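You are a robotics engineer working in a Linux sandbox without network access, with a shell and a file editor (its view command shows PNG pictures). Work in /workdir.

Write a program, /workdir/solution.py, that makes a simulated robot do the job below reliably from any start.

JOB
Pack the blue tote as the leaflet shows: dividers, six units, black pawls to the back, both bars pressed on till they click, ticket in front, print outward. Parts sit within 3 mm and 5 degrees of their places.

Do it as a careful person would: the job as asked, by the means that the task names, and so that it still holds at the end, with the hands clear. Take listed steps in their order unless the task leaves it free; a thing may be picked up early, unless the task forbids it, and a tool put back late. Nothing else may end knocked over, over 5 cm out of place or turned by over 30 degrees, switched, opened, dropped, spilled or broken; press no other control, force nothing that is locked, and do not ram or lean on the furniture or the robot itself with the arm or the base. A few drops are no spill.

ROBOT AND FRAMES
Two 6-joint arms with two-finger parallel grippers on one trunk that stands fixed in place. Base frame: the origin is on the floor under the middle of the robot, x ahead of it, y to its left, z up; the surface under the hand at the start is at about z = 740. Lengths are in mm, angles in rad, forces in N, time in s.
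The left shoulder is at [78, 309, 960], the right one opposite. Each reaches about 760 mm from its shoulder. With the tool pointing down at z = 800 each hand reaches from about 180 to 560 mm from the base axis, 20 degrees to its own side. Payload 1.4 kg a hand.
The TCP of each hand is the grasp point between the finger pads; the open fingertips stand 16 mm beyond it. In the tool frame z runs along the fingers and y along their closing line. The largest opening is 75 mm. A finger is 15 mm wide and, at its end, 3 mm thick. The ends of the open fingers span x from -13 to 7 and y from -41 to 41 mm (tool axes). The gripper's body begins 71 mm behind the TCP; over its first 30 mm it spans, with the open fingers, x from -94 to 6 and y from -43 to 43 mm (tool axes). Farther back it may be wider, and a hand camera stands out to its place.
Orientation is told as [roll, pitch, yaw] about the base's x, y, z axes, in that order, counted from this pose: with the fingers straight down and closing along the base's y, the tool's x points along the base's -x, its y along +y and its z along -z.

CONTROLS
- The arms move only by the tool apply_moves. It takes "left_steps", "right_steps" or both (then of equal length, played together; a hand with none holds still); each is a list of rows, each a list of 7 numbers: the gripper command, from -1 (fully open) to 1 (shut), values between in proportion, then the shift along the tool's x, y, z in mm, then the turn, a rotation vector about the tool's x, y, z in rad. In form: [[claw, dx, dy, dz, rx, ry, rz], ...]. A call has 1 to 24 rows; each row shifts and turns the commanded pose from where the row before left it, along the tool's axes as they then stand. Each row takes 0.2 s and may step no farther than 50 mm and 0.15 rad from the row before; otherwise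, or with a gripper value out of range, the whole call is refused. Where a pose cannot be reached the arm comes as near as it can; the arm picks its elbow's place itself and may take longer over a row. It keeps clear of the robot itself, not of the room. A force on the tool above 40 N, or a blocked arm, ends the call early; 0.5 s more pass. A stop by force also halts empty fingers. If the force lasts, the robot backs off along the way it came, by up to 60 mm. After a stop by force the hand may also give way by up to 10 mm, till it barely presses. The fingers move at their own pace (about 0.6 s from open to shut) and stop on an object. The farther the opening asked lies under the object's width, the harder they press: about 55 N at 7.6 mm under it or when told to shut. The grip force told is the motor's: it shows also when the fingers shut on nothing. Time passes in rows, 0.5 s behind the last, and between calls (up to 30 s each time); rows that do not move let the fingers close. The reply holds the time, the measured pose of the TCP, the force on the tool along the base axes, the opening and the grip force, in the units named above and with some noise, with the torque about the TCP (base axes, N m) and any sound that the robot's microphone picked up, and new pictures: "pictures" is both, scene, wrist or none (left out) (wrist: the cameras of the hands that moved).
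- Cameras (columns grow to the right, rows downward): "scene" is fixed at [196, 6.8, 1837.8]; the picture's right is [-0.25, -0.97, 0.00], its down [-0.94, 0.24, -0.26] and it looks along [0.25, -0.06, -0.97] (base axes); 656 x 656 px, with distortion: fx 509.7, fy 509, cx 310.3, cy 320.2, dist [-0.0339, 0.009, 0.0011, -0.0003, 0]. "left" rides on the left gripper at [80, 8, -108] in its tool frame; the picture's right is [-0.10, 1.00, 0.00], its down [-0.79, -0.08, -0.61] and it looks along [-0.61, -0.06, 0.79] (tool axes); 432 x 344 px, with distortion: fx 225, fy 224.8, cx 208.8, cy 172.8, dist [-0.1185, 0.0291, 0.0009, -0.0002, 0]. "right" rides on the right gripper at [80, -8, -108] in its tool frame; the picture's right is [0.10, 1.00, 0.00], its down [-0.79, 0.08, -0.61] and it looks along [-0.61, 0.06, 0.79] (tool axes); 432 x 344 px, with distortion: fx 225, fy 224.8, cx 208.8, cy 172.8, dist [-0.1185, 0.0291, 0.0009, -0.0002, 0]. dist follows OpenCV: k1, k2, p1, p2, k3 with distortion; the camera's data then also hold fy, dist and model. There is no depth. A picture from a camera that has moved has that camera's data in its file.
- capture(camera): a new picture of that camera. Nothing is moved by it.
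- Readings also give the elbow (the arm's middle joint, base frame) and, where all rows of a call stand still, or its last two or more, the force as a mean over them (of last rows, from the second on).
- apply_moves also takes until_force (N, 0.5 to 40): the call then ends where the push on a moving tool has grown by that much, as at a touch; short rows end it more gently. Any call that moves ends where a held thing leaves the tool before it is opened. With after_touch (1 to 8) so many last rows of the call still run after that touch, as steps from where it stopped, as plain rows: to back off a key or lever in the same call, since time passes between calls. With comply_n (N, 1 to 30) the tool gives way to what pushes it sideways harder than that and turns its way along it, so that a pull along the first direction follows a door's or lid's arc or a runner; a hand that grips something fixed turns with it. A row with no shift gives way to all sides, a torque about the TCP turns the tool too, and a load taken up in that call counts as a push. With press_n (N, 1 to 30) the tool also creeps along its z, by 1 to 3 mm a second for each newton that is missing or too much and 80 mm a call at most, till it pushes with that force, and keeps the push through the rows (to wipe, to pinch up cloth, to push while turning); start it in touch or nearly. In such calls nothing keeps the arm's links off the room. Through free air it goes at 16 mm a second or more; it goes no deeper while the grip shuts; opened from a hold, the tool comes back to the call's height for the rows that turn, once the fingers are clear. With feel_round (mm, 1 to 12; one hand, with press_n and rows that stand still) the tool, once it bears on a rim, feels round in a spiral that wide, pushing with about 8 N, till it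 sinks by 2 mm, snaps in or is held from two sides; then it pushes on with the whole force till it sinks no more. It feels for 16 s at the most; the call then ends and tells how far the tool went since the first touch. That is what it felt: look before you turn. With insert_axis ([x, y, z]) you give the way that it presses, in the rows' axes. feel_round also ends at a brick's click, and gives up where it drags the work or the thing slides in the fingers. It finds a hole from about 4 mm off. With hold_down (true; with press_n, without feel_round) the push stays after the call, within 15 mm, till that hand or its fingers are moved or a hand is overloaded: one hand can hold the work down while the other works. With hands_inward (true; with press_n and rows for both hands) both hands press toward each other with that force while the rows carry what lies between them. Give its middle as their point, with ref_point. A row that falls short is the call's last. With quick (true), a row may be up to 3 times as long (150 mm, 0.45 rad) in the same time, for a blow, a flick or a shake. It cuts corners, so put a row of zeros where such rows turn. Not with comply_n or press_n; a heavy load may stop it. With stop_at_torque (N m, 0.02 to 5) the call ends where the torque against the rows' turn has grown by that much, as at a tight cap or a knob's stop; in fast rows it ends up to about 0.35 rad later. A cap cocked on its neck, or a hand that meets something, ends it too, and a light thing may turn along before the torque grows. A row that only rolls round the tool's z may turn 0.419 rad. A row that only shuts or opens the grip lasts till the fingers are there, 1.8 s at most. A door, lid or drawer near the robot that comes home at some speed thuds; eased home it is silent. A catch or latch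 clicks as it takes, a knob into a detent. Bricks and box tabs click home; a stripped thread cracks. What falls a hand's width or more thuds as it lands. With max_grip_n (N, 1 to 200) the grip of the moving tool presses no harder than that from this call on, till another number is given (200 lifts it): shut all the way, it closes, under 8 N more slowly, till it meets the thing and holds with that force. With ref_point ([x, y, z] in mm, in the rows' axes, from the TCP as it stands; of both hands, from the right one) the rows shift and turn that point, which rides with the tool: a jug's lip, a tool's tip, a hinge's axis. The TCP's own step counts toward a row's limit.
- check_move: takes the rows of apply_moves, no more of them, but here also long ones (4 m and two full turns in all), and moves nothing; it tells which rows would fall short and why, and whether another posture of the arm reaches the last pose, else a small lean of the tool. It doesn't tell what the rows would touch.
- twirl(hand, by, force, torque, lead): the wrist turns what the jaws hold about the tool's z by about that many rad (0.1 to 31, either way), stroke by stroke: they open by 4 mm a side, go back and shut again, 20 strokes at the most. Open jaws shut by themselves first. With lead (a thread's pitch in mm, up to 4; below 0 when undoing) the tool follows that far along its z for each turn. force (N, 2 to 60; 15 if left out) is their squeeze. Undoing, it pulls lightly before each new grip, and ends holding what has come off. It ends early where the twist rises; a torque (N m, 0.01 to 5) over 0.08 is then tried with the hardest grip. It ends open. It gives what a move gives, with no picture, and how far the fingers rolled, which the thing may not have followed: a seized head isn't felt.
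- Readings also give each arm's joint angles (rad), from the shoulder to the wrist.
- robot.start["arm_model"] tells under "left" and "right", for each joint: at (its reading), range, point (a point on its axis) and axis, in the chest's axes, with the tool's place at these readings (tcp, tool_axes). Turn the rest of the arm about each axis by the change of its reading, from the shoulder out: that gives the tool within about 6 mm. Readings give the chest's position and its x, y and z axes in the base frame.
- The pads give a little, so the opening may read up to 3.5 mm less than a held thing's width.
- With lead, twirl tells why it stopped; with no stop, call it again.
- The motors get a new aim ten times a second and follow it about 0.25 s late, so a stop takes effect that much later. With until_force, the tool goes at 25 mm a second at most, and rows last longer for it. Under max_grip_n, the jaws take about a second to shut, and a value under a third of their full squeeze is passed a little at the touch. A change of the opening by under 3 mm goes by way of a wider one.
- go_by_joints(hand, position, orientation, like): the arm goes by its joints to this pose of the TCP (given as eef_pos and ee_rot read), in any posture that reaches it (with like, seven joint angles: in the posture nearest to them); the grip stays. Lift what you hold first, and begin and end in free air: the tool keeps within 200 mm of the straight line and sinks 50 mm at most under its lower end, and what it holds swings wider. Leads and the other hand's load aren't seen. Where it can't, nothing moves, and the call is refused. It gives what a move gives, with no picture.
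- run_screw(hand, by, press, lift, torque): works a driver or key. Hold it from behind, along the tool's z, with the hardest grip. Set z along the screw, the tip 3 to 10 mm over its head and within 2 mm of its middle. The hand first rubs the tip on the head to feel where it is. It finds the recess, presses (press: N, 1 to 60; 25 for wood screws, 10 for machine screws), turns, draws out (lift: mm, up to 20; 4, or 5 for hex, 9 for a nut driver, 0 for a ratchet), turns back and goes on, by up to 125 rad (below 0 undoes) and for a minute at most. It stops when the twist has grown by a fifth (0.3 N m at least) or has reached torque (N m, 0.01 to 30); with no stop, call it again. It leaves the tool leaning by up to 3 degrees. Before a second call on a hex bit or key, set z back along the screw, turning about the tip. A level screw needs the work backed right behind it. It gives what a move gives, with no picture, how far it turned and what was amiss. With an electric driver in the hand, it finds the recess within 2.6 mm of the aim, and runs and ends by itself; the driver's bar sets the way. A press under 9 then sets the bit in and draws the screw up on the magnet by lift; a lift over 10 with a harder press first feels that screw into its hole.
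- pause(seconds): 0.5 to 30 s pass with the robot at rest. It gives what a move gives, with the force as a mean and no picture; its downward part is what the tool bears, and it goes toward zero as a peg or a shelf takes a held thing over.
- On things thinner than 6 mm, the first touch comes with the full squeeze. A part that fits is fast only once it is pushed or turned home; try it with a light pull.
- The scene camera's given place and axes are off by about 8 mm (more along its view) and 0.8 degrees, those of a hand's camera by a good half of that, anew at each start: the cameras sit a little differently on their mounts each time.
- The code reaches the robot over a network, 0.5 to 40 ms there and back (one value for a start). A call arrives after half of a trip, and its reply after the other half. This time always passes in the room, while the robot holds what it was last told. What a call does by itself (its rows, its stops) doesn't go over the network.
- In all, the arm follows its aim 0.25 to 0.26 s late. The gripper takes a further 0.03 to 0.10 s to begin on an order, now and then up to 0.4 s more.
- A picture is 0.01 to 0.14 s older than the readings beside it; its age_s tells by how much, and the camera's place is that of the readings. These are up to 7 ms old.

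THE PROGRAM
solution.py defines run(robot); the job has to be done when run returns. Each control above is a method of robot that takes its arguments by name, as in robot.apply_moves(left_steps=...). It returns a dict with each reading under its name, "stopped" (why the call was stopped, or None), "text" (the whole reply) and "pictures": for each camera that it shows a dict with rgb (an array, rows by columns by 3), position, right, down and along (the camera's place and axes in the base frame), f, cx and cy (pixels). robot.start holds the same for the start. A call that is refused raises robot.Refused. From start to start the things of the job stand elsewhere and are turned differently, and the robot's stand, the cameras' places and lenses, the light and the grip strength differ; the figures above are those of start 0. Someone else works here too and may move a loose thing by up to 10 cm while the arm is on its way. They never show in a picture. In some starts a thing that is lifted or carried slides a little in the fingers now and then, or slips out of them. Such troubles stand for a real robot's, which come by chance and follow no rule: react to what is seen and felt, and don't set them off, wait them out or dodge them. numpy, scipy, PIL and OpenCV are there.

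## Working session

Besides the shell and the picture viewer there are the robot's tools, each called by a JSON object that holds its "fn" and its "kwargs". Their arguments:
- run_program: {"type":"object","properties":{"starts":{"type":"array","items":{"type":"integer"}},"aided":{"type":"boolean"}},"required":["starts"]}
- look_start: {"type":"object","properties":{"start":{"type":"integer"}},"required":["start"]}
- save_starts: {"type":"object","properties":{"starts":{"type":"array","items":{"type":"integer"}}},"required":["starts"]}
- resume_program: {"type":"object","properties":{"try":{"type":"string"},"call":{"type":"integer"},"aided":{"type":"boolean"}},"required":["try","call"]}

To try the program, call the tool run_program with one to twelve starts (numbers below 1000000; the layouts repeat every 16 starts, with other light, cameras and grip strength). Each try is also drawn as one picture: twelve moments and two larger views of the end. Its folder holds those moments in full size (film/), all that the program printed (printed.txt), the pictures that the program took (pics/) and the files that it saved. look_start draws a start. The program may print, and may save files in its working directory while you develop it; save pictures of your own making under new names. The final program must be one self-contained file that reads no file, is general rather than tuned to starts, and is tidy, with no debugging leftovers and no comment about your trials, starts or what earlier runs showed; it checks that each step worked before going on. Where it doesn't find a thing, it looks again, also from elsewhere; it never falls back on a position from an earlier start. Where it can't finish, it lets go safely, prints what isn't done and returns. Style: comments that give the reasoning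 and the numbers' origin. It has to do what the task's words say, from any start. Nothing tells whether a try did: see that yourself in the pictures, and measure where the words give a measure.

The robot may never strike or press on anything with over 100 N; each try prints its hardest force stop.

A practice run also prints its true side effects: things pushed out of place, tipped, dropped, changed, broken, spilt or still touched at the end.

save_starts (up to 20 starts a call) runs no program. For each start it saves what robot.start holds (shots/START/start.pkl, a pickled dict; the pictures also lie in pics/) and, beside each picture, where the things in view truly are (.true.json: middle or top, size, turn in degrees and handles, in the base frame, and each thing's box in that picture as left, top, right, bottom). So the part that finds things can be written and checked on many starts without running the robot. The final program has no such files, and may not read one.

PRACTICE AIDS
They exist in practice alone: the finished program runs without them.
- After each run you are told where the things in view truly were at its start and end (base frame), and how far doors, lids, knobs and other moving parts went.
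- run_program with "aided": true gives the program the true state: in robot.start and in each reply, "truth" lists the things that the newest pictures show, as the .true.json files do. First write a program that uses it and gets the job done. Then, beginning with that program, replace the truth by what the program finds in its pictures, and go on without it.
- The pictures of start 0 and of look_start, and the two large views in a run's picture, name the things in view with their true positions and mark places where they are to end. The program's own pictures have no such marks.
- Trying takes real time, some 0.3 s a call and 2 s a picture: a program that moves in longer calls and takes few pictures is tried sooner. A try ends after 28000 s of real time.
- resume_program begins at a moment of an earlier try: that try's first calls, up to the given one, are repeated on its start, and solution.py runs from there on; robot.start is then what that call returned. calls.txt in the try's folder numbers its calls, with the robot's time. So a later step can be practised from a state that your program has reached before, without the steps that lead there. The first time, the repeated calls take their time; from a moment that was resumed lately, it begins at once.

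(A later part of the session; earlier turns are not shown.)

```bash
cd /workdir; wc -l src/*.py; cat src/a_geom.py src/b_shapes.py
```

```text
   200 src/a_geom.py
   296 src/b_shapes.py
   329 src/c_vision.py
   336 src/d_arm.py
   148 src/e_bench.py
    97 src/e_parts.py
   167 src/f_find.py
   218 src/g_hands.py
   245 src/h_job.py
  2036 total
import collections
import contextlib
import functools
import itertools

import cv2
import numpy as np
from scipy.ndimage import gaussian_filter1d, maximum_filter1d
from scipy.spatial import ConvexHull
from scipy.spatial.transform import Rotation

# ----------------------------------------------------------------------------
# Poses (4 x 4 matrices, mm) and the arms' kinematics
# ----------------------------------------------------------------------------

DEG = np.pi / 180
DOWN = np.diag([-1.0, 1.0, -1.0])  # the tool's axes at roll = pitch = yaw = 0
UP = np.array([0.0, 0.0, 1.0])
SIDE = {"left": 1, "right": -1}


def rot(vector):
    return cv2.Rodrigues(np.array(vector, float))[0]


def rotvec(matrix):
    return Rotation.from_matrix(matrix).as_rotvec()


def pose(position=(0, 0, 0), axes=None):
    out = np.eye(4)
    out[:3, 3] = position
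    if axes is not None:
        out[:3, :3] = axes
    return out


def flat(x, y, z, yaw=0.0):
    return pose((x, y, z), rot((0, 0, yaw)))


def inv(frame):
    return pose(-frame[:3, :3].T @ frame[:3, 3], frame[:3, :3].T)


def place(frame, points):
    return np.asarray(points, float) @ frame[:3, :3].T + frame[:3, 3]


def shifted(frame, shift):
    return pose(frame[:3, 3] + shift, frame[:3, :3])


def yaw_of(frame):
    return np.arctan2(frame[1, 0], frame[0, 0])


def wrap(angle):
    return (angle + np.pi) % (2 * np.pi) - np.pi


def unit_vectors(vectors):
    return vectors / (np.linalg.norm(vectors, axis=-1, keepdims=True) + 1e-12)


def hand_axes(yaw, lean=0.0):
    """Tool axes with a level closing line; a positive lean points the fingers ahead."""
    return rot((0, 0, yaw)) @ rot((0, -lean, 0)) @ DOWN


# Link sizes: robot.start["arm_model"] turned back to all readings zero.
UPPER_ARM = 264.0
FOREARM = np.hypot(60.0, 245.0)
FOREARM_BEND = np.arctan2(60.0, 245.0)
WRIST_LINK = 74.0
WRIST_IN_TOOL = np.array([-44.0, 0.0, -166.3])  # where the last two axes cross
JOINT_LOW = np.array([-2.58, -1.535, 0.035, -1.535, 0.035, -2.059])
JOINT_HIGH = np.array([3.01, 2.059, 3.054, 1.535, 3.106, 2.059])
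# A straight elbow (0.24) spans 516 mm. At 0.52 the span is 511 mm, and the
# command can still lead the joint by its friction.
ELBOW_LOW = 0.52


def shoulder(side):
    return np.array([60.0, 300.0 * side, 960.0])


def forward(side, joints):
    """The tool's pose, and a point on and the direction of each joint's axis."""
    steps = [(0, 0, 0), (20, 0, 0), (0, 0, UPPER_ARM), (-60, 0, 245), (0, 0, WRIST_LINK), (0, 0, 0)]
    local = [(0, 0, -side), (0, 1, 0), (0, 1, 0), (0, 1, 0), (-side, 0, 0), (0, 1, 0)]
    at, axes = shoulder(side), np.eye(3)
    points, directions = np.zeros((6, 3)), np.zeros((6, 3))
    for k in range(6):
        at = at + axes @ steps[k]
        points[k], directions[k] = at, axes @ local[k]
        axes = axes @ rot(np.multiply(local[k], joints[k]))
    axes = axes @ np.array([[1, 0, 0], [0, 0, -side], [0, side, 0]])
    return pose(at - axes @ WRIST_IN_TOOL, axes), points, directions


def inverse(side, tool):
    """Joint angles with the elbow up, for one pose or an array of them. Beyond reach the
    elbow's angle falls below its range."""
    wrist = tool[..., :3, :3] @ WRIST_IN_TOOL + tool[..., :3, 3] - shoulder(side)
    swing = np.arctan2(wrist[..., 1], wrist[..., 0])
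    out = np.stack([np.cos(swing), np.sin(swing), 0 * swing], -1)
    x, z = tool[..., :3, 0], tool[..., :3, 2]
    aside = np.arcsin(np.clip(z[..., 1] * out[..., 0] - z[..., 0] * out[..., 1], -1, 1))
    pitch = np.arctan2((z * out).sum(-1), z[..., 2]) % (2 * np.pi)
    ahead = (wrist * out).sum(-1) - 20 - WRIST_LINK * np.sin(pitch)
    above = wrist[..., 2] - WRIST_LINK * np.cos(pitch)
    cosine = (ahead**2 + above**2 - UPPER_ARM**2 - FOREARM**2) / (2 * UPPER_ARM * FOREARM)
    bend = np.arccos(np.clip(cosine, -1, 1))
    lift = np.arctan2(ahead, above) - np.arctan2(
        FOREARM * np.sin(bend), UPPER_ARM + FOREARM * np.cos(bend))
    elbow = bend + FOREARM_BEND
    level = np.cos(pitch)[..., None] * out - np.sin(pitch)[..., None] * UP
    roll = np.arctan2((np.cross(level, x) * z).sum(-1), (level * x).sum(-1))
    return np.stack([-side * swing, lift, elbow - np.maximum(cosine - 1, 0), pitch - lift - elbow,
                     np.pi / 2 + side * aside, -side * roll], -1)


def joint_margin(joints):
    """How far the joints stay inside the range used here (rad; below 0: outside).

    0.04 rad at each end is left for the command's lead over the friction.
    """
    inside = np.minimum(joints - JOINT_LOW, JOINT_HIGH - joints).min(-1) - 0.04
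    return np.minimum(inside, joints[..., 2] - ELBOW_LOW)


def gravity_torques(tool, points, directions):
    """Torque of the arm's own weight at each joint (N m), from rough link masses."""
    centres = [(points[1] + points[2]) / 2, (points[2] + points[3]) / 2, points[4],
               place(tool, (-35, 0, -100))]
    torques = np.zeros(6)
    for centre, mass, last in zip(centres, (1.4, 1.0, 0.8, 0.7), (2, 3, 4, 6)):
        lever = centre - points[:last]
        torques[:last] += 9.81e-3 * mass * (
            lever[:, 0] * directions[:last, 1] - lever[:, 1] * directions[:last, 0])
    return torques


# ----------------------------------------------------------------------------
# One Kalman filter for everything that is not known exactly
# ----------------------------------------------------------------------------


class Belief:
    """Mean and covariance of all unknowns: the arms' errors and the things' poses.

    Frames report their pose together with a 6 x n matrix that tells how they
    move (shift at the origin, then turn) when the unknowns change.
    """

    def __init__(self):
        self.mean = np.zeros(0)
        self.cov = np.zeros((0, 0))

    def add(self, sigmas):
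        block = slice(len(self.mean), len(self.mean) + len(sigmas))
        self.mean = np.r_[self.mean, np.zeros(len(sigmas))]
        self.cov = np.pad(self.cov, (0, len(sigmas)))
        self.reset(block, sigmas)
        return block

    def copy(self):
        return self.mean.copy(), self.cov.copy()

    def restore(self, state):
        self.mean, self.cov = (part.copy() for part in state)

    def reset(self, block, sigmas):
        self.fade(block, np.zeros(len(sigmas)), sigmas)

    def fade(self, block, keep, sigmas):
        """Keep only a share of what is known of a block; the rest goes back to its prior."""
        self.mean[block] *= keep
        self.cov[block] *= keep[:, None]
        self.cov[:, block] *= keep
        self.loosen(block, np.sqrt(1 - keep**2) * sigmas)

    def loosen(self, block, sigmas):
        self.cov[block, block] += np.diag(np.square(sigmas))

    def tie(self, block, index, gains):
        """Let a block follow another unknown, besides its own spread."""
        self.cov[block] += np.outer(gains, self.cov[index])
        self.cov[:, block] += np.outer(self.cov[:, index], gains)

    def frame(self, parent, motion, nominal, block):
        """A frame that lies at nominal in its parent, but for the errors in block."""
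        error = self.mean[block]
        frame = parent @ pose(nominal[:3, 3] + error[:3], rot(error[3:]) @ nominal[:3, :3])
        motion = np.zeros((6, len(self.mean))) if motion is None else motion.copy()
        axes = parent[:3, :3]
        motion[:3, block] = np.c_[axes, np.cross(frame[:3, 3], axes.T).T]
        motion[3:, block] = np.c_[np.zeros((3, 3)), axes]
        return frame, motion


# ----------------------------------------------------------------------------
# Shapes: convex solids for what hides what, and edges to find in pictures
# ----------------------------------------------------------------------------

# Typical colours (RGB) in the cameras' pictures; only their hue and rough brightness count.
COLOURS = {"blue": (50, 90, 190), "grey": (120, 120, 124), "plate": (100, 100, 103),
           "white": (215, 205, 215), "yellow": (235, 200, 70), "black": (45, 45, 45),
           "green": (70, 130, 70), "wood": (180, 130, 100), "other": (150, 145, 145)}
MATERIAL = {name: k for k, name in enumerate(COLOURS)}
RGB = np.array(list(COLOURS.values()), float)


class Shape:
    """A rigid shape in its own frame."""

    def __init__(self):
        self.solids, self.materials, self.corners = [], [], []
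        self.points, self.tangents = np.zeros((0, 3)), np.zeros((0, 3))
        self.weights, self.edge_ids = np.zeros(0), np.zeros(0, int)

    def hull(self, corners, material):
        corners = np.array(corners, float)
        planes = np.unique(ConvexHull(corners).equations.round(4) + 0.0, axis=0)
        self.solids.append(planes[np.argsort(-planes[:, 2])])  # the top face comes first
        self.materials.append(MATERIAL[material])
        self.corners.append(corners)
        self.planes = np.concatenate(self.solids).astype(np.float32)
        self.firsts = np.cumsum([0] + [len(solid) for solid in self.solids[:-1]])
        self.low = np.concatenate(self.corners).min(0)
        self.high = np.concatenate(self.corners).max(0)

    def box(self, xs, ys, zs, material):
        self.hull(list(itertools.product(xs, ys, zs)), material)

    def prism(self, outline, zs, material):
        self.hull([(x, y, z) for x, y in outline for z in zs], material)

    def cylinder(self, x, y, radius, zs, material):
        self.prism(ring(x, y, radius, 12), zs, material)

    def add_edge(self, points, tangents, weight):
        """Samples on one edge err together, so a long edge counts as about three samples."""
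        share = weight * min(1.0, 3 / len(points))
        self.edge_ids = np.r_[self.edge_ids, np.full(len(points), self.edge_ids.max(initial=-1) + 1)]
        self.points = np.r_[self.points, points]
        self.tangents = np.r_[self.tangents, unit_vectors(tangents)]
        self.weights = np.r_[self.weights, np.full(len(points), share)]

    def line(self, start, end, weight=1.0, spacing=6.0):
        span = np.subtract(end, start, dtype=float)
        count = max(1, round(np.linalg.norm(span) / spacing))
        along = (np.arange(count)[:, None] + 0.5) / count
        self.add_edge(start + along * span, np.tile(span, (count, 1)), weight)

    def curve(self, points, weight=1.0):
        points = np.array(points, float)
        self.add_edge((points[1:] + points[:-1]) / 2, np.diff(points, axis=0), weight)

    def circle(self, x, y, z, radius, weight=1.0, count=16):
        points = np.c_[ring(x, y, radius, count), np.full(count, z)]
        self.add_edge(points, np.roll(points, -1, 0) - np.roll(points, 1, 0), 2 * weight)

    def trace(self, origin, rays):
        """Where each ray first enters the shape (in ray lengths), the material there,
        and whether that is a top face."""
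        depth = np.full(len(rays), np.inf)
        material, top = np.zeros(len(rays), int), np.zeros(len(rays), bool)
        slabs = (np.array([self.low, self.high]) - origin)[:, None] / (rays + 1e-9)
        near = np.nonzero(np.maximum(slabs.min(0).max(1), 0) < slabs.max(0).min(1))[0]
        if len(near):
            slope = rays[near].astype(np.float32) @ self.planes[:, :3].T
            slope[slope == 0] = 1e-9
            reach = -(self.planes[:, :3] @ origin.astype(np.float32) + self.planes[:, 3]) / slope
            enter = np.maximum.reduceat(np.where(slope < 0, reach, -np.inf), self.firsts, 1)
            leave = np.minimum.reduceat(np.where(slope > 0, reach, np.inf), self.firsts, 1)
            enter[(enter >= leave) | (enter < 0)] = np.inf
            first, rows = enter.argmin(1), np.arange(len(near))
            depth[near] = enter[rows, first]
            material[near] = np.array(self.materials)[first]
            top[near] = reach[rows, self.firsts[first]] == enter[rows, first]
        return depth, material, top

    def outline(self):
        """Points on the solids' edges, some 6 mm apart."""
        points = []
        for corners in self.corners:
            pairs = {pair for face in ConvexHull(corners).simplices
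                     for pair in itertools.combinations(sorted(face), 2)}
            for a, b in corners[list(pairs)]:
                points.append(np.linspace(a, b, int(np.linalg.norm(b - a) / 6) + 2))
        points = np.concatenate(points)
        return points[np.unique(np.round(points / 3), axis=0, return_index=True)[1]]

    def distance(self, points):
        """A lower bound of each point's distance from the shape (below 0: inside)."""
        heights = points @ self.planes[:, :3].T + self.planes[:, 3]
        return np.maximum.reduceat(heights, self.firsts, 1).min(1)


def ring(x, y, radius, count):
    angles = np.arange(count) * 2 * np.pi / count
    return np.c_[x + radius * np.cos(angles), y + radius * np.sin(angles)]


def finger_shape(sign, carriage):
    """A finger in the tool's frame, at opening 0: a blade that thickens toward its root.

    The corners were triangulated from the hand cameras' pictures at several openings.
    The finger on the camera's side has its carriage in front.
    """
    shape, mirror = Shape(), np.array([1, sign, 1])
    tip, bend = (6, 2.9, 16.5), (6.3, 7.5, -10.9)
    knee, top = ((5.5, 24, -48.5), (3.1, 25.7, -68)) if carriage else ((6.4, 24.9, -53.1), (6.4, 25, -61.2))
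    heel, flank, root = (-7, -0.3, 14), (-29.4, 1, -10.9), (-75, 3.6, -62)
    shape.hull(mirror * [tip, (6, 0, 16.5), heel, (-7, 2.4, 14), bend, (6.3, 0, -10.9), flank,
                         (-29.4, 6.5, -10.9)], "black")
    shape.hull(mirror * [bend, (6.3, 0, -10.9), flank, knee, top, (top[0], 2, top[2]), root,
                         (-75, *top[1:]), (-75, 2, top[2])], "black")
    for start, end in ((tip, bend), (bend, knee), (knee, top), (heel, root), (top, (-30, *top[1:]))):
        trim = 0.1 * np.subtract(end, start)
        shape.line(mirror * (start + trim), mirror * (end - trim), spacing=3)
    if carriage:
        shape.box((1, 5), (-35 * sign, 20 * sign), (-70, -61.6), "black")
        shape.line((5, -35 * sign, -70), (5, -35 * sign, -66), spacing=2)
    return shape


def palm_shape(side):
    """The gripper's body (sizes from the task), the wrist, and the camera on its stalk."""
    shape = Shape()
    shape.box((-94, 1), (-43, 43), (-101, -70.5), "black")
    shape.line((1, -32 * side, -70.5), (1, -5 * side, -70.5), spacing=3)
    shape.cylinder(-44, 0, 33, (-200, -101), "black")
    shape.box((-20, 80), (8 * side - 9, 8 * side + 9), (-132, -116), "black")
    shape.hull(place(pose((80, 8 * side, -108), rot((0, -0.657, 0))),
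                     list(itertools.product((-14, 14), (-14, 14), (-26, -1)))), "black")
    return shape


TABLE_Z = 740.0  # given in the task

# The tote, measured on close-up pictures. Its frame lies in the middle of its
# underside, x toward the back (the leaflet), y to the left.
TOTE_X, TOTE_Y, TOTE_RIM = 106.0, 134.4, 64.0
WALL, FLOOR = 2.5, 4.0
SLOT_Y, SLOT_TOP, POCKET_TOP = 44.5, 58.0, 55.0
SOCKET_X, SOCKET_Y = 114.0, 89.0


def tote_shape():
    shape = Shape()
    shape.box((-TOTE_X, TOTE_X), (-TOTE_Y, TOTE_Y), (0, FLOOR), "blue")
    in_x, in_y = TOTE_X - WALL, TOTE_Y - WALL
    for s in (1, -1):
        shape.box((s * in_x, s * TOTE_X), (-TOTE_Y, TOTE_Y), (0, TOTE_RIM), "blue")
        shape.box((-TOTE_X, TOTE_X), (s * in_y, s * TOTE_Y), (0, TOTE_RIM), "blue")
        shape.line((s * TOTE_X, -128, TOTE_RIM), (s * TOTE_X, 128, TOTE_RIM), 1.5, 8)
        shape.line((s * in_x, -126, TOTE_RIM), (s * in_x, 126, TOTE_RIM), 0.5, 8)
        shape.line((-98, s * in_y, TOTE_RIM), (98, s * in_y, TOTE_RIM), 0.5, 8)
        shape.box((-70, 70), (s * TOTE_Y, s * 144.6), (59, TOTE_RIM), "blue")  # the handle
        shape.line((-66, s * 144.6, TOTE_RIM), (66, s * 144.6, TOTE_RIM), 0.7, 8)
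        shape.box((-112, -TOTE_X), (s * 32, s * 41), (10, POCKET_TOP), "blue")  # the pocket's side
        shape.box((-5, 5), (s * 126.5, s * in_y), (FLOOR, SLOT_TOP), "blue")  # ribs
        for t in (1, -1):
            shape.box((s * 98, s * in_x), (t * 39.5, t * 49.5), (FLOOR, SLOT_TOP), "blue")
            shape.line((t * 74, s * TOTE_Y, TOTE_RIM), (t * 102, s * TOTE_Y, TOTE_RIM), 0.7, 7)
            shape.line((t * 70, s * 137, TOTE_RIM), (t * 70, s * 143, TOTE_RIM), 0.4, 3)
            shape.line((s * 105.7, t * 134.1, 10), (s * 105.7, t * 134.1, 58), 0.3, 8)
            shape.cylinder(s * SOCKET_X, t * SOCKET_Y, 8.2, (48, TOTE_RIM), "blue")
            shape.circle(s * SOCKET_X, t * SOCKET_Y, TOTE_RIM, 8.2)
            shape.circle(s * SOCKET_X, t * SOCKET_Y, TOTE_RIM, 4.1, 0.7, 12)
    shape.box((-112, -TOTE_X), (-41, 41), (10, 19), "blue")
    return shape


# A unit's frame lies under its tube, x toward the side of the pawl.
UNIT_TOP, UNIT_BODY, UNIT_RADIUS, TUBE_RADIUS = 54.0, 28.5, 32.3, 12.6
PAWL = (28.3, -18.8)


def unit_shape():
    shape, radius = Shape(), UNIT_RADIUS
    angles = np.linspace(-np.pi / 2, np.pi / 2, 13)
    arc = radius * np.c_[np.cos(angles), np.sin(angles)]
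    front = np.array([(-38.2, radius), (-43.7, 18), (-45.2, 0), (-44.7, -20), (-49.3, -radius)])
    shape.prism(np.r_[arc, front[:4], [(-44.7, -radius)]], (13.5, UNIT_BODY), "white")
    shape.prism([front[3], front[4], (-40, -radius)], (13.5, UNIT_BODY), "white")
    front = np.c_[[np.interp(np.arange(13) / 3, range(5), column) for column in front.T]].T
    for z, weight in ((UNIT_BODY, 1.0), (13.5, 0.5)):
        for outline in (arc[:7], arc[6:], front):
            shape.curve(np.c_[outline, np.full(len(outline), z)], weight)
        for s in (1, -1):
            shape.line((-34, s * radius, z), (-2, s * radius, z), weight, 4)
    for (x, y), top, outer, inner in (((0, 0), UNIT_TOP + 0.5, TUBE_RADIUS, 10.65), (PAWL, 35.9, 13.5, 11.7)):
        shape.cylinder(x, y, outer, (UNIT_BODY, top), "white")
        shape.cylinder(x, y, inner, (top - 1, top + 0.05), "grey")  # the dark hollow
        shape.circle(x, y, top, outer, 0.5)
        shape.circle(x, y, top, inner)
    shape.cylinder(*PAWL, 8.5, (35, 36.0), "black")
    return shape


# The frames of dividers and ticket lie in the middle of their lower edges, x along them.
LONG, SHORT, DIVIDER_HEIGHT, DIVIDER_THICKNESS = 262.0, 205.0, 50.0, 3.0
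TICKET_SIZE, TICKET_THICKNESS = 74.0, 2.0


def divider_shape(length):
    """The long divider has two notches from above, a short one has one from below."""
    shape, end, half, top = Shape(), length / 2, DIVIDER_THICKNESS / 2, DIVIDER_HEIGHT
    notches = [-SLOT_Y, SLOT_Y] if length == LONG else [0.0]
    mouth = top if length == LONG else 0.0
    ends = np.reshape([-end, *(x + d for x in notches for d in (-2, 2)), end], (-1, 2))
    shape.box((-end, end), (-half, half), (top / 2, top - mouth), "grey")
    for xs in ends:
        shape.box(xs, (-half, half), (top / 2, mouth), "grey")
    for y in (half, -half):
        for low, high in ends:
            shape.line((low + 5, y, top), (high - 5, y, top))
            shape.line((low + 5, y, 0), (high - 5, y, 0), 0.3, 9)
        for s in (1, -1):
            shape.line((s * end, y, 14), (s * end, y, top - 2), 1.0, 4)
            for x in notches:
                shape.line((x + 2 * s, y, top / 2), (x + 2 * s, y, abs(mouth - 7)), 0.4, 4)
    return shape


def ticket_shape():
    """The print, with its green band on top, is on the side of +y."""
    shape, end, half, band = Shape(), TICKET_SIZE / 2, TICKET_THICKNESS / 2, 56.0
    shape.box((-end, end), (-half, half), (0, TICKET_SIZE), "white")
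    shape.box((-end, end), (half, half + 0.05), (band, TICKET_SIZE - 0.3), "green")
    shape.line((-34, half, band), (34, half, band), 1.0, 5)
    for y in (half, -half):
        shape.line((-34, y, TICKET_SIZE), (34, y, TICKET_SIZE), 1.0, 5)
        shape.line((-34, y, 0), (34, y, 0), 0.5, 5)
        for s in (1, -1):
            shape.line((s * end, y, 2), (s * end, y, band - 2), 1.0, 5)
            shape.line((s * end, y, band + 2), (s * end, y, TICKET_SIZE - 2), 0.5, 4)
    return shape


# A bar's frame lies in the middle of its underside, x along it.
BAR_END, BAR_WIDTH, BAR_HEIGHT, PIN_LENGTH = 124.0, 18.0, 12.0, 10.0


def bar_shape():
    shape, half, corner = Shape(), BAR_WIDTH / 2, 5.0
    angles = np.linspace(0, np.pi / 2, 4)
    quarter = np.c_[BAR_END - corner + corner * np.cos(angles), half - corner + corner * np.sin(angles)]
    nose = np.r_[quarter[::-1], quarter * [1, -1]]
    shape.prism(np.r_[nose, -nose], (0, BAR_HEIGHT), "yellow")
    for s in (1, -1):
        shape.cylinder(s * SOCKET_X, 0, 4.0, (-PIN_LENGTH, 0), "yellow")
        for z, weight in ((BAR_HEIGHT, 1.0), (0.0, 0.3)):
            shape.curve(np.c_[s * nose, np.full(len(nose), z)], weight)
            for t in (1, -1):
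                shape.line((t * 3, s * half, z), (t * 116, s * half, z), 0.7 * weight, 7)
    return shape


# The rack's frame lies on the table under the middle of its plate, with the tote's axes.
RACK_TOP, CLIP_TOP = 12.0, 27.0
RACK_FROM_TOTE = (-12.0, -272.5)
LONG_ROW, SHORT_ROWS, BAR_ROWS = 4.5, (80.5, 42.5), (-33.5, -73.5)
SHORT_X, TICKET_CLIP = 35.0, (-112.0, 59.5)


def rack_shape():
    shape, x, y = Shape(), 146.0, 98.0
    shape.box((-x, x), (-y, y), (2.5, RACK_TOP), "plate")
    for s in (1, -1):
        for z, weight in ((RACK_TOP, 1.0), (2.5, 0.4)):
            shape.line((s * x, -90, z), (s * x, 90, z), weight, 8)
            shape.line((-138, s * y, z), (138, s * y, z), weight, 10)
    for row, middle in itertools.product((LONG_ROW, *SHORT_ROWS), (-25, 96)):
        for s in (1, -1):
            shape.box((middle - 8, middle + 8), (row + s * 1.8, row + s * 4), (RACK_TOP, CLIP_TOP), "plate")
    for s in (1, -1):
        shape.box(TICKET_CLIP[0] + s * np.array([1.3, 4]), TICKET_CLIP[1] + np.array([-22.5, 22.5]),
                  (RACK_TOP, CLIP_TOP), "plate")
    return shape


def surroundings_shape():
    """Only to keep clear of, in the tote's frame: the leaning leaflet with its prop, and what
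    lies on the benches to each side."""
    shape = Shape()
    for x in range(149, 281, 12):
        shape.box((x, 300), (-285, 175), (0, 2 * (x + 6 - 147)), "other")
    for ys in ((420, 900), (-900, -435)):
        shape.box((-330, 300), ys, (0, 60), "other")
    return shape
```

```bash
cd /workdir; cat src/c_vision.py
```

```text
# ----------------------------------------------------------------------------
# Seeing: fit the shapes' edges to a picture and update the belief
# ----------------------------------------------------------------------------


class Thing:
    """A rigid thing that stands in the room or rides with a carrier: a hand or the tote."""

    def __init__(self, belief, name, shape):
        self.belief, self.name, self.shape = belief, name, shape
        self.block = belief.add(np.zeros(6))
        self.carrier, self.nominal = None, None

    def put(self, frame, sigmas, carrier=None):
        """Forget the pose and start from frame, given in the room. The sigmas (mm and rad)
        count along the carrier's axes."""
        self.carrier = carrier
        self.nominal = inv(carrier.locate()[0]) @ frame if carrier else frame
        self.belief.reset(self.block, np.array(sigmas, float))

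    def unsettle(self, sigmas):
        """It may have shifted and turned by so much: in a hand, about the fingertips."""
        lever = self.nominal[:3, 3] - (0, 0, 8) if isinstance(self.carrier, Arm) else np.zeros(3)
        spread = np.diag(np.array(sigmas, float))
        spread[:3, 3:] = np.cross(spread[3:, 3:], lever).T
        self.belief.cov[self.block, self.block] += spread @ spread.T

    def locate(self):
        parent, motion = self.carrier.locate() if self.carrier else (np.eye(4), None)
        return self.belief.frame(parent, motion, self.nominal, self.block)

    @property
    def frame(self):
        return self.locate()[0]


class View:
    """One picture with its lens, and a function that locates its camera."""

    hands = None  # (shape, frame) of the hands' parts, once the arms have moved on

    def __init__(self, picture, locate):
        self.image = picture["rgb"].astype(np.float32)
        self.focal = np.array([picture["f"], picture.get("fy", picture["f"])])
        self.centre = np.array([picture["cx"], picture["cy"]])
        self.dist = np.array(picture.get("dist", np.zeros(5)), float)
        self.locate = locate

    def pixels(self, local):
        """Pixels of points given in the camera's frame (OpenCV's lens model)."""
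        x, y = np.moveaxis(local[..., :2] / np.maximum(local[..., 2:], 1e-3), -1, 0)
        k1, k2, p1, p2, k3 = self.dist
        r = np.minimum(x * x + y * y, 4.0)
        gain = 1 + r * (k1 + r * (k2 + r * k3))
        bent = [x * gain + 2 * p1 * x * y + p2 * (r + 2 * x * x),
                y * gain + 2 * p2 * x * y + p1 * (r + 2 * y * y)]
        return np.stack(bent, -1) * self.focal + self.centre

    def project(self, points):
        return self.pixels(place(inv(self.locate()[0]), points))

    def inside(self, pixels, border=3):
        size = np.array(self.image.shape[1::-1])
        return ((pixels > border) & (pixels < size - 1 - border)).all(-1)

    def sample(self, pixels):
        maps = pixels.astype(np.float32).reshape(len(pixels), -1, 2)
        colours = cv2.remap(self.image, maps, None, cv2.INTER_CUBIC,
                            borderMode=cv2.BORDER_REPLICATE)
        return colours.reshape(pixels.shape[:-1] + (3,))


def camera_pose(picture):
    axes = np.array([picture["right"], picture["down"], picture["along"]], float).T
    return pose(picture["position"], Rotation.from_matrix(axes).as_matrix())


def trace_all(bodies, origin, rays):
    """Shape.trace over (shape, frame) pairs, with the table's wood under them all."""
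    depth = np.where(rays[:, 2] < 0, (TABLE_Z - 1 - origin[2]) / (rays[:, 2] - 1e-9), np.inf)
    material = np.where(rays[:, 2] < 0, MATERIAL["wood"], MATERIAL["other"])
    top, owner = np.zeros(len(rays), bool), np.full(len(rays), -1)
    for k, (shape, frame) in enumerate(bodies):
        hit = shape.trace(place(inv(frame), origin), rays @ frame[:3, :3])
        nearer = hit[0] < depth
        depth[nearer], material[nearer], top[nearer] = (part[nearer] for part in hit)
        owner[nearer] = k
    return depth, material, top, owner


STEP = 0.5  # px between the values of a profile across an edge


class Edges:
    """The visible edge samples of some things in one view, and the picture across each."""

    def __init__(self, view, things, hiding):
        self.view, self.things = view, things
        camera = view.locate()[0]
        origin = camera[:3, 3]
        frames = [thing.frame for thing in things]
        self.owner = np.concatenate([np.full(len(t.shape.points), k) for k, t in enumerate(things)])
        self.local = np.concatenate([t.shape.points for t in things])
        self.weights = np.concatenate([t.shape.weights for t in things])
        points = np.concatenate([place(f, t.shape.points) for f, t in zip(frames, things)])
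        tangents = np.concatenate([t.shape.tangents @ f[:3, :3].T for f, t in zip(frames, things)])
        seen_from = place(inv(camera), points)
        across = np.cross(unit_vectors(points - origin), tangents)
        # An edge that points nearly at the camera has no clear direction in the picture.
        keep = np.nonzero((seen_from[:, 2] > 25) & view.inside(view.pixels(seen_from))
                          & (np.linalg.norm(across, axis=1) > 0.25))[0]
        points, tangents = points[keep], tangents[keep]
        across = unit_vectors(across[keep]) * seen_from[keep, 2:] / view.focal[0]  # one pixel

        # What lies on the edge, and 1.5 and 3.5 px to each side of it?
        rays = np.concatenate([points + k * across for k in (-1.5, 0, 1.5, -3.5, 3.5)]) - origin
        bodies = [(t.shape, f) for t, f in zip(things, frames)] + hiding
        depth, material, top, body = (part.reshape(5, -1) for part in trace_all(bodies, origin, rays))
        ahead = (1 - depth) * np.linalg.norm(points - origin, axis=1)  # mm in front of the edge
        own = body == self.owner[keep]
        clear = (ahead[1] < 1.5) & ((ahead < 8) | own).all(0) & (own[0] | own[2])
        # A faint edge within one colour is drowned by a change of colour close by.
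        clear &= (material[0] != material[2]) | (material[3:] == material[0]).all(0)
        swap = (own[2] & ~own[0]) | (own[2] & (ahead[2] > ahead[0]))
        rows = np.arange(len(keep))
        inner, outer = np.where(swap, 2, 0), np.where(swap, 0, 2)
        self.choose_cues(material[inner, rows][clear], material[outer, rows][clear],
                         top[inner, rows][clear], top[outer, rows][clear])
        keep, points = keep[clear], points[clear]
        self.owner, self.local, self.weights = self.owner[keep], self.local[keep], self.weights[keep]
        self.pixels = view.project(points)
        self.along = unit_vectors(view.project(points + 0.1 * tangents[clear]) - self.pixels)
        outward = view.project(points + np.where(swap, -1, 1)[clear, None] * across[clear]) - self.pixels
        self.normal = unit_vectors(outward - self.along * (outward * self.along).sum(1, keepdims=True))

    def choose_cues(self, inner, outer, inner_top, outer_top):
        """Between unlike hues, use the colour mix that is blind to the shading of the inner
        side. Between like hues use brightness, with its sign where that is known."""
        a, b = unit_vectors(RGB[inner]), unit_vectors(RGB[outer])
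        alike = (a * b).sum(1, keepdims=True)
        # Yellow is so bright that it is better told from the other side, in light or shade.
        blind = np.where((inner == MATERIAL["yellow"])[:, None], b * alike - a, b - a * alike)
        self.by_hue = np.linalg.norm(blind, axis=1) > 0.15
        self.by_hue &= (inner != MATERIAL["black"]) & (outer != MATERIAL["black"])
        self.mix = np.where(self.by_hue[:, None], unit_vectors(blind), a)
        ratio = np.log(RGB[outer].sum(1) / RGB[inner].sum(1))
        lit_from_above = (inner == outer) * (1.0 * outer_top - inner_top)
        self.sign = np.where(self.by_hue, 1, np.where(abs(ratio) > 0.5, np.sign(ratio), lit_from_above))

    def predict(self):
        """Each sample's offset from where its profile was taken, and its slope by the unknowns."""
        camera, camera_motion = self.view.locate()
        back = inv(camera)
        offsets = np.zeros(len(self.owner))
        slopes = np.zeros((len(self.owner), camera_motion.shape[1]))
        for k, thing in enumerate(self.things):
            mine = self.owner == k
            frame, motion = thing.locate()
            points = place(frame, self.local[mine])
            probes = place(back, points + 0.05 * np.r_[np.zeros((1, 3)), np.eye(3)][:, None])
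            across = ((self.view.pixels(probes) - self.pixels[mine]) * self.normal[mine]).sum(-1)
            gradient = (across[1:] - across[0]).T / 0.05
            offsets[mine] = across[0]
            slopes[mine] = np.c_[gradient, np.cross(points, gradient)] @ (motion - camera_motion)
        return offsets, slopes

    def profiles(self, offsets):
        """At these offsets (px) across each edge: a score (0 to 1) of how much the place
        looks like the edge, and the plain gradient, whose peak gives its place."""
        middle = self.pixels[:, None] + offsets[:, None] * self.normal[:, None]
        colours = np.mean([self.view.sample(middle + k * self.along[:, None]) for k in (-1.2, 0, 1.2)], 0)
        channel = (colours * self.mix[:, None]).sum(-1)
        bright = np.linalg.norm(colours, axis=-1) + 30
        cue = np.where(self.by_hue[:, None], channel / bright / 0.04, np.log(bright) / 0.07)
        score, slope = (
            np.where(self.sign[:, None] == 0, abs(change), change * self.sign[:, None])
            for change in (gaussian_filter1d(values, 0.8 / STEP, order=1, mode="nearest") / STEP
                           for values in (cue, channel)))
        peak = np.zeros(score.shape, bool)
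        peak[:, 1:-1] = (slope[:, 1:-1] >= slope[:, :-2]) & (slope[:, 1:-1] > slope[:, 2:])
        return np.tanh(np.maximum(score, 0)) * (self.view.inside(middle, 1) & peak & (slope > 1.0)), slope


EDGE_SIGMA = 0.6  # px: with it a whole edge errs by 0.35 px, as rounded rims do
SURE = 0.65  # a rating; right fits find 0.7 to 0.9 of the edges, half-right ones under 0.6


class Fit:
    """One try to fit things to some views. The belief's mean is prior + root @ draw."""

    def __init__(self, belief, views, things, hiding, root, rng):
        prior = belief.mean.copy()
        self.things, self.draw, self.shares, self.rating = things, np.zeros(len(prior)), {}, 0.0
        for scale in (np.inf, 5.0, 0.0, 0.0):  # px; edges are chosen anew after each stage
            belief.mean = prior + root @ self.draw
            self.edges = [Edges(view, things, hiding(view)) for view in views]
            self.edges = [edges for edges in self.edges if len(edges.owner) >= 8]
            if not self.edges:
                self.shares = {}
                break
            self.owner, self.weights, self.by_hue = self.gather(lambda e: (e.owner, e.weights, e.by_hue))
            spread = self.gather(Edges.predict)[1] @ root
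            doubt = np.percentile(np.linalg.norm(spread, axis=1), 90)
            if scale == np.inf:
                self.doubt = doubt
            if scale and doubt > 0.8:
                self.measure(min(3.5 * min(doubt, scale) + 2, 110))
                axes = np.linalg.svd(spread, full_matrices=False)[2][:6 * len(things)]
                self.draw += axes.T @ self.search(spread @ axes.T, axes @ self.draw, scale, rng)
            else:
                self.measure(4)
            for width in (3.0, 2.0, 2.0, 1.4, 1.4) if scale else (1.4, 1.2, 1.0):
                belief.mean = prior + root @ self.draw
                self.refine(root, width)
            if doubt <= 0.8 and scale < np.inf:
                break
        belief.mean = prior

    def gather(self, function):
        """The arrays that function gives for each view's edges, joined."""
        return [np.concatenate(arrays) for arrays in zip(*map(function, self.edges))]

    def measure(self, reach):
        self.offsets = np.arange(-np.ceil(reach) - 3, np.ceil(reach) + 3.1, STEP)
        self.score, self.slope = self.gather(lambda edges: edges.profiles(self.offsets))

    def match(self, expected, width):
        """The best edge near each expected offset, and its score."""
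        nearness = np.exp(-0.5 * ((self.offsets - expected[:, None]) / width) ** 2)
        best = np.clip((self.score * nearness).argmax(1), 1, len(self.offsets) - 2)
        rows = np.arange(len(best))
        before, at, after = (self.slope[rows, best + k] for k in (-1, 0, 1))
        fraction = np.clip(0.5 * (before - after) / np.minimum(before - 2 * at + after, -1e-6), -1, 1)
        return self.offsets[best] + STEP * fraction, self.score[rows, best]

    def search(self, spread, centre, scale, rng):
        """The likeliest draw from the prior, sought within some scale of the draw centre,
        at which the profiles were taken. spread turns draws into offsets (px).

        Annealing: draws are rated on blurred scores, and the best are shaken and
        rated again on sharper ones.
        """
        size = np.sqrt(np.mean(spread**2, 0))
        steps = rng.normal(size=(900, len(size))) * np.minimum(1.2, scale / (size + 1e-9))
        steps[0] = 0
        worth = np.where(self.by_hue, 1.0, 0.5) * np.sqrt(self.weights)
        worth *= 60 / worth.sum()  # a full match outweighs any draw that the prior allows
        blur = max(min(size.max(), scale) / 4, 1.0)
        while True:
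            cells = blur / STEP
            scores = gaussian_filter1d(maximum_filter1d(self.score, 2 * int(cells) + 1), cells * 0.6)
            index = np.rint((steps @ spread.T - self.offsets[0]) / STEP).astype(int)
            rating = scores[np.arange(len(scores)), np.clip(index, 0, len(self.offsets) - 1)] @ worth
            best = steps[np.argsort(0.5 * ((centre + steps) ** 2).sum(1) - rating)[:45]]
            if blur < 0.6:
                return best[0]
            shake = np.minimum(blur / (size + 1e-9), 0.6) * rng.normal(size=(855, len(size)))
            steps = np.r_[best, np.repeat(best, 19, 0) + shake * rng.uniform(0.3, 1.2, (855, 1))]
            blur *= 0.75

    def refine(self, root, width):
        """A robust Gauss-Newton step toward the edges found within width (px)."""
        expected, slopes = self.gather(Edges.predict)
        found, score = self.match(expected, width)
        spread, miss = slopes @ root, found - expected
        weights = self.weights * score / EDGE_SIGMA**2 / (1 + (miss / (0.6 * width)) ** 2) ** 2
        self.normal = np.eye(len(self.draw)) + spread.T @ (spread * weights[:, None])
        self.draw = np.linalg.solve(self.normal, spread.T @ (weights * (miss + spread @ self.draw)))
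        self.good = (abs(miss) < 1.0) & (score > 0.3)
        self.shares = {}
        for k, thing in enumerate(self.things):
            mine = self.owner == k
            if mine.sum() >= 8:
                self.shares[thing] = np.average(self.good[mine], weights=self.weights[mine])
        # A few edges may fit by chance, so some are counted as missed in any case.
        self.rating = self.good @ self.weights / (self.weights.sum() + 5) - self.draw @ self.draw / 300


def observe(belief, views, things, hiding, accept):
    """Update the belief from some views, and give the best fit, with the share of edges found
    of each thing that is in view. Nothing changes unless all of those reach the share accept.

    hiding(view) lists the (shape, frame) pairs of all else that may cover an edge.
    """
    rng = np.random.default_rng(0)
    values, vectors = np.linalg.eigh(belief.cov)
    root = vectors * np.sqrt(np.maximum(values, 0))
    fits = [Fit(belief, views, things, hiding, root, rng)]
    while len(fits) < 4 and fits[-1].shares and fits[-1].rating < SURE and fits[0].doubt > 2:
        fits.append(Fit(belief, views, things, hiding, root, rng))
    best = max(fits, key=lambda fit: fit.rating)
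    if best.shares and min(best.shares.values()) >= accept:
        belief.mean = belief.mean + root @ best.draw
        belief.cov = root @ np.linalg.solve(best.normal, root.T)
    return best


def sweep(view, shape, height, centre, radius, yaws, bodies):
    """Coarse search for an upright shape whose frame lies at this height: its likeness (up
    to 1) and frame at the best few places within radius of centre, the best first.

    The picture is flattened onto the plane of the shape's middle and correlated with
    a rendering of the shape at centre, among the other bodies.
    """
    origin, cell = view.locate()[0][:3, 3], 2.0
    middle = np.r_[centre[:2], height + (shape.low[2] + shape.high[2]) / 2]
    size = np.linalg.norm(np.maximum(-shape.low, shape.high)[:2]) + 12
    half, extra = int(size / cell), int(radius / cell)
    steps = cell * np.arange(-half - extra, half + extra + 1)
    points = middle + np.stack(np.meshgrid(steps, steps, [0.0], indexing="ij"), -1)[:, :, 0]
    pixels = view.project(points)
    ground = np.sqrt(np.maximum(view.sample(pixels), 0))  # the root tames highlights
    rays = points[extra:-extra, extra:-extra].reshape(-1, 3) - origin
    likeness = []
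    for yaw in yaws:
        _, material, top, owner = trace_all([(shape, flat(*centre[:2], height, yaw))] + bodies, origin, rays)
        colours = np.sqrt(RGB[material] * np.where(top | (owner < 0), 1.0, 0.6)[:, None])
        template = cv2.GaussianBlur(colours.reshape(2 * half + 1, -1, 3).astype(np.float32), (0, 0), 0.8)
        mask = cv2.dilate((owner == 0).reshape(2 * half + 1, -1).astype(np.uint8), np.ones((11, 11)))
        likeness.append(cv2.matchTemplate(ground, template, cv2.TM_CCOEFF_NORMED, mask=mask))
    likeness = np.nan_to_num(np.array(likeness), posinf=0) * view.inside(pixels[half:-half, half:-half])
    best = likeness.max(0)
    apart = int(min(shape.high[:2] - shape.low[:2]) / cell) | 1
    peaks = np.argwhere((best == cv2.dilate(best, np.ones((apart, apart)))) & (best > 0))
    peaks = sorted(peaks, key=lambda peak: -best[tuple(peak)])[:12]
    return [(best[i, j], flat(*(centre[:2] + cell * (np.array([i, j]) - extra)), height,
                              yaws[likeness[:, i, j].argmax()])) for i, j in peaks]
```

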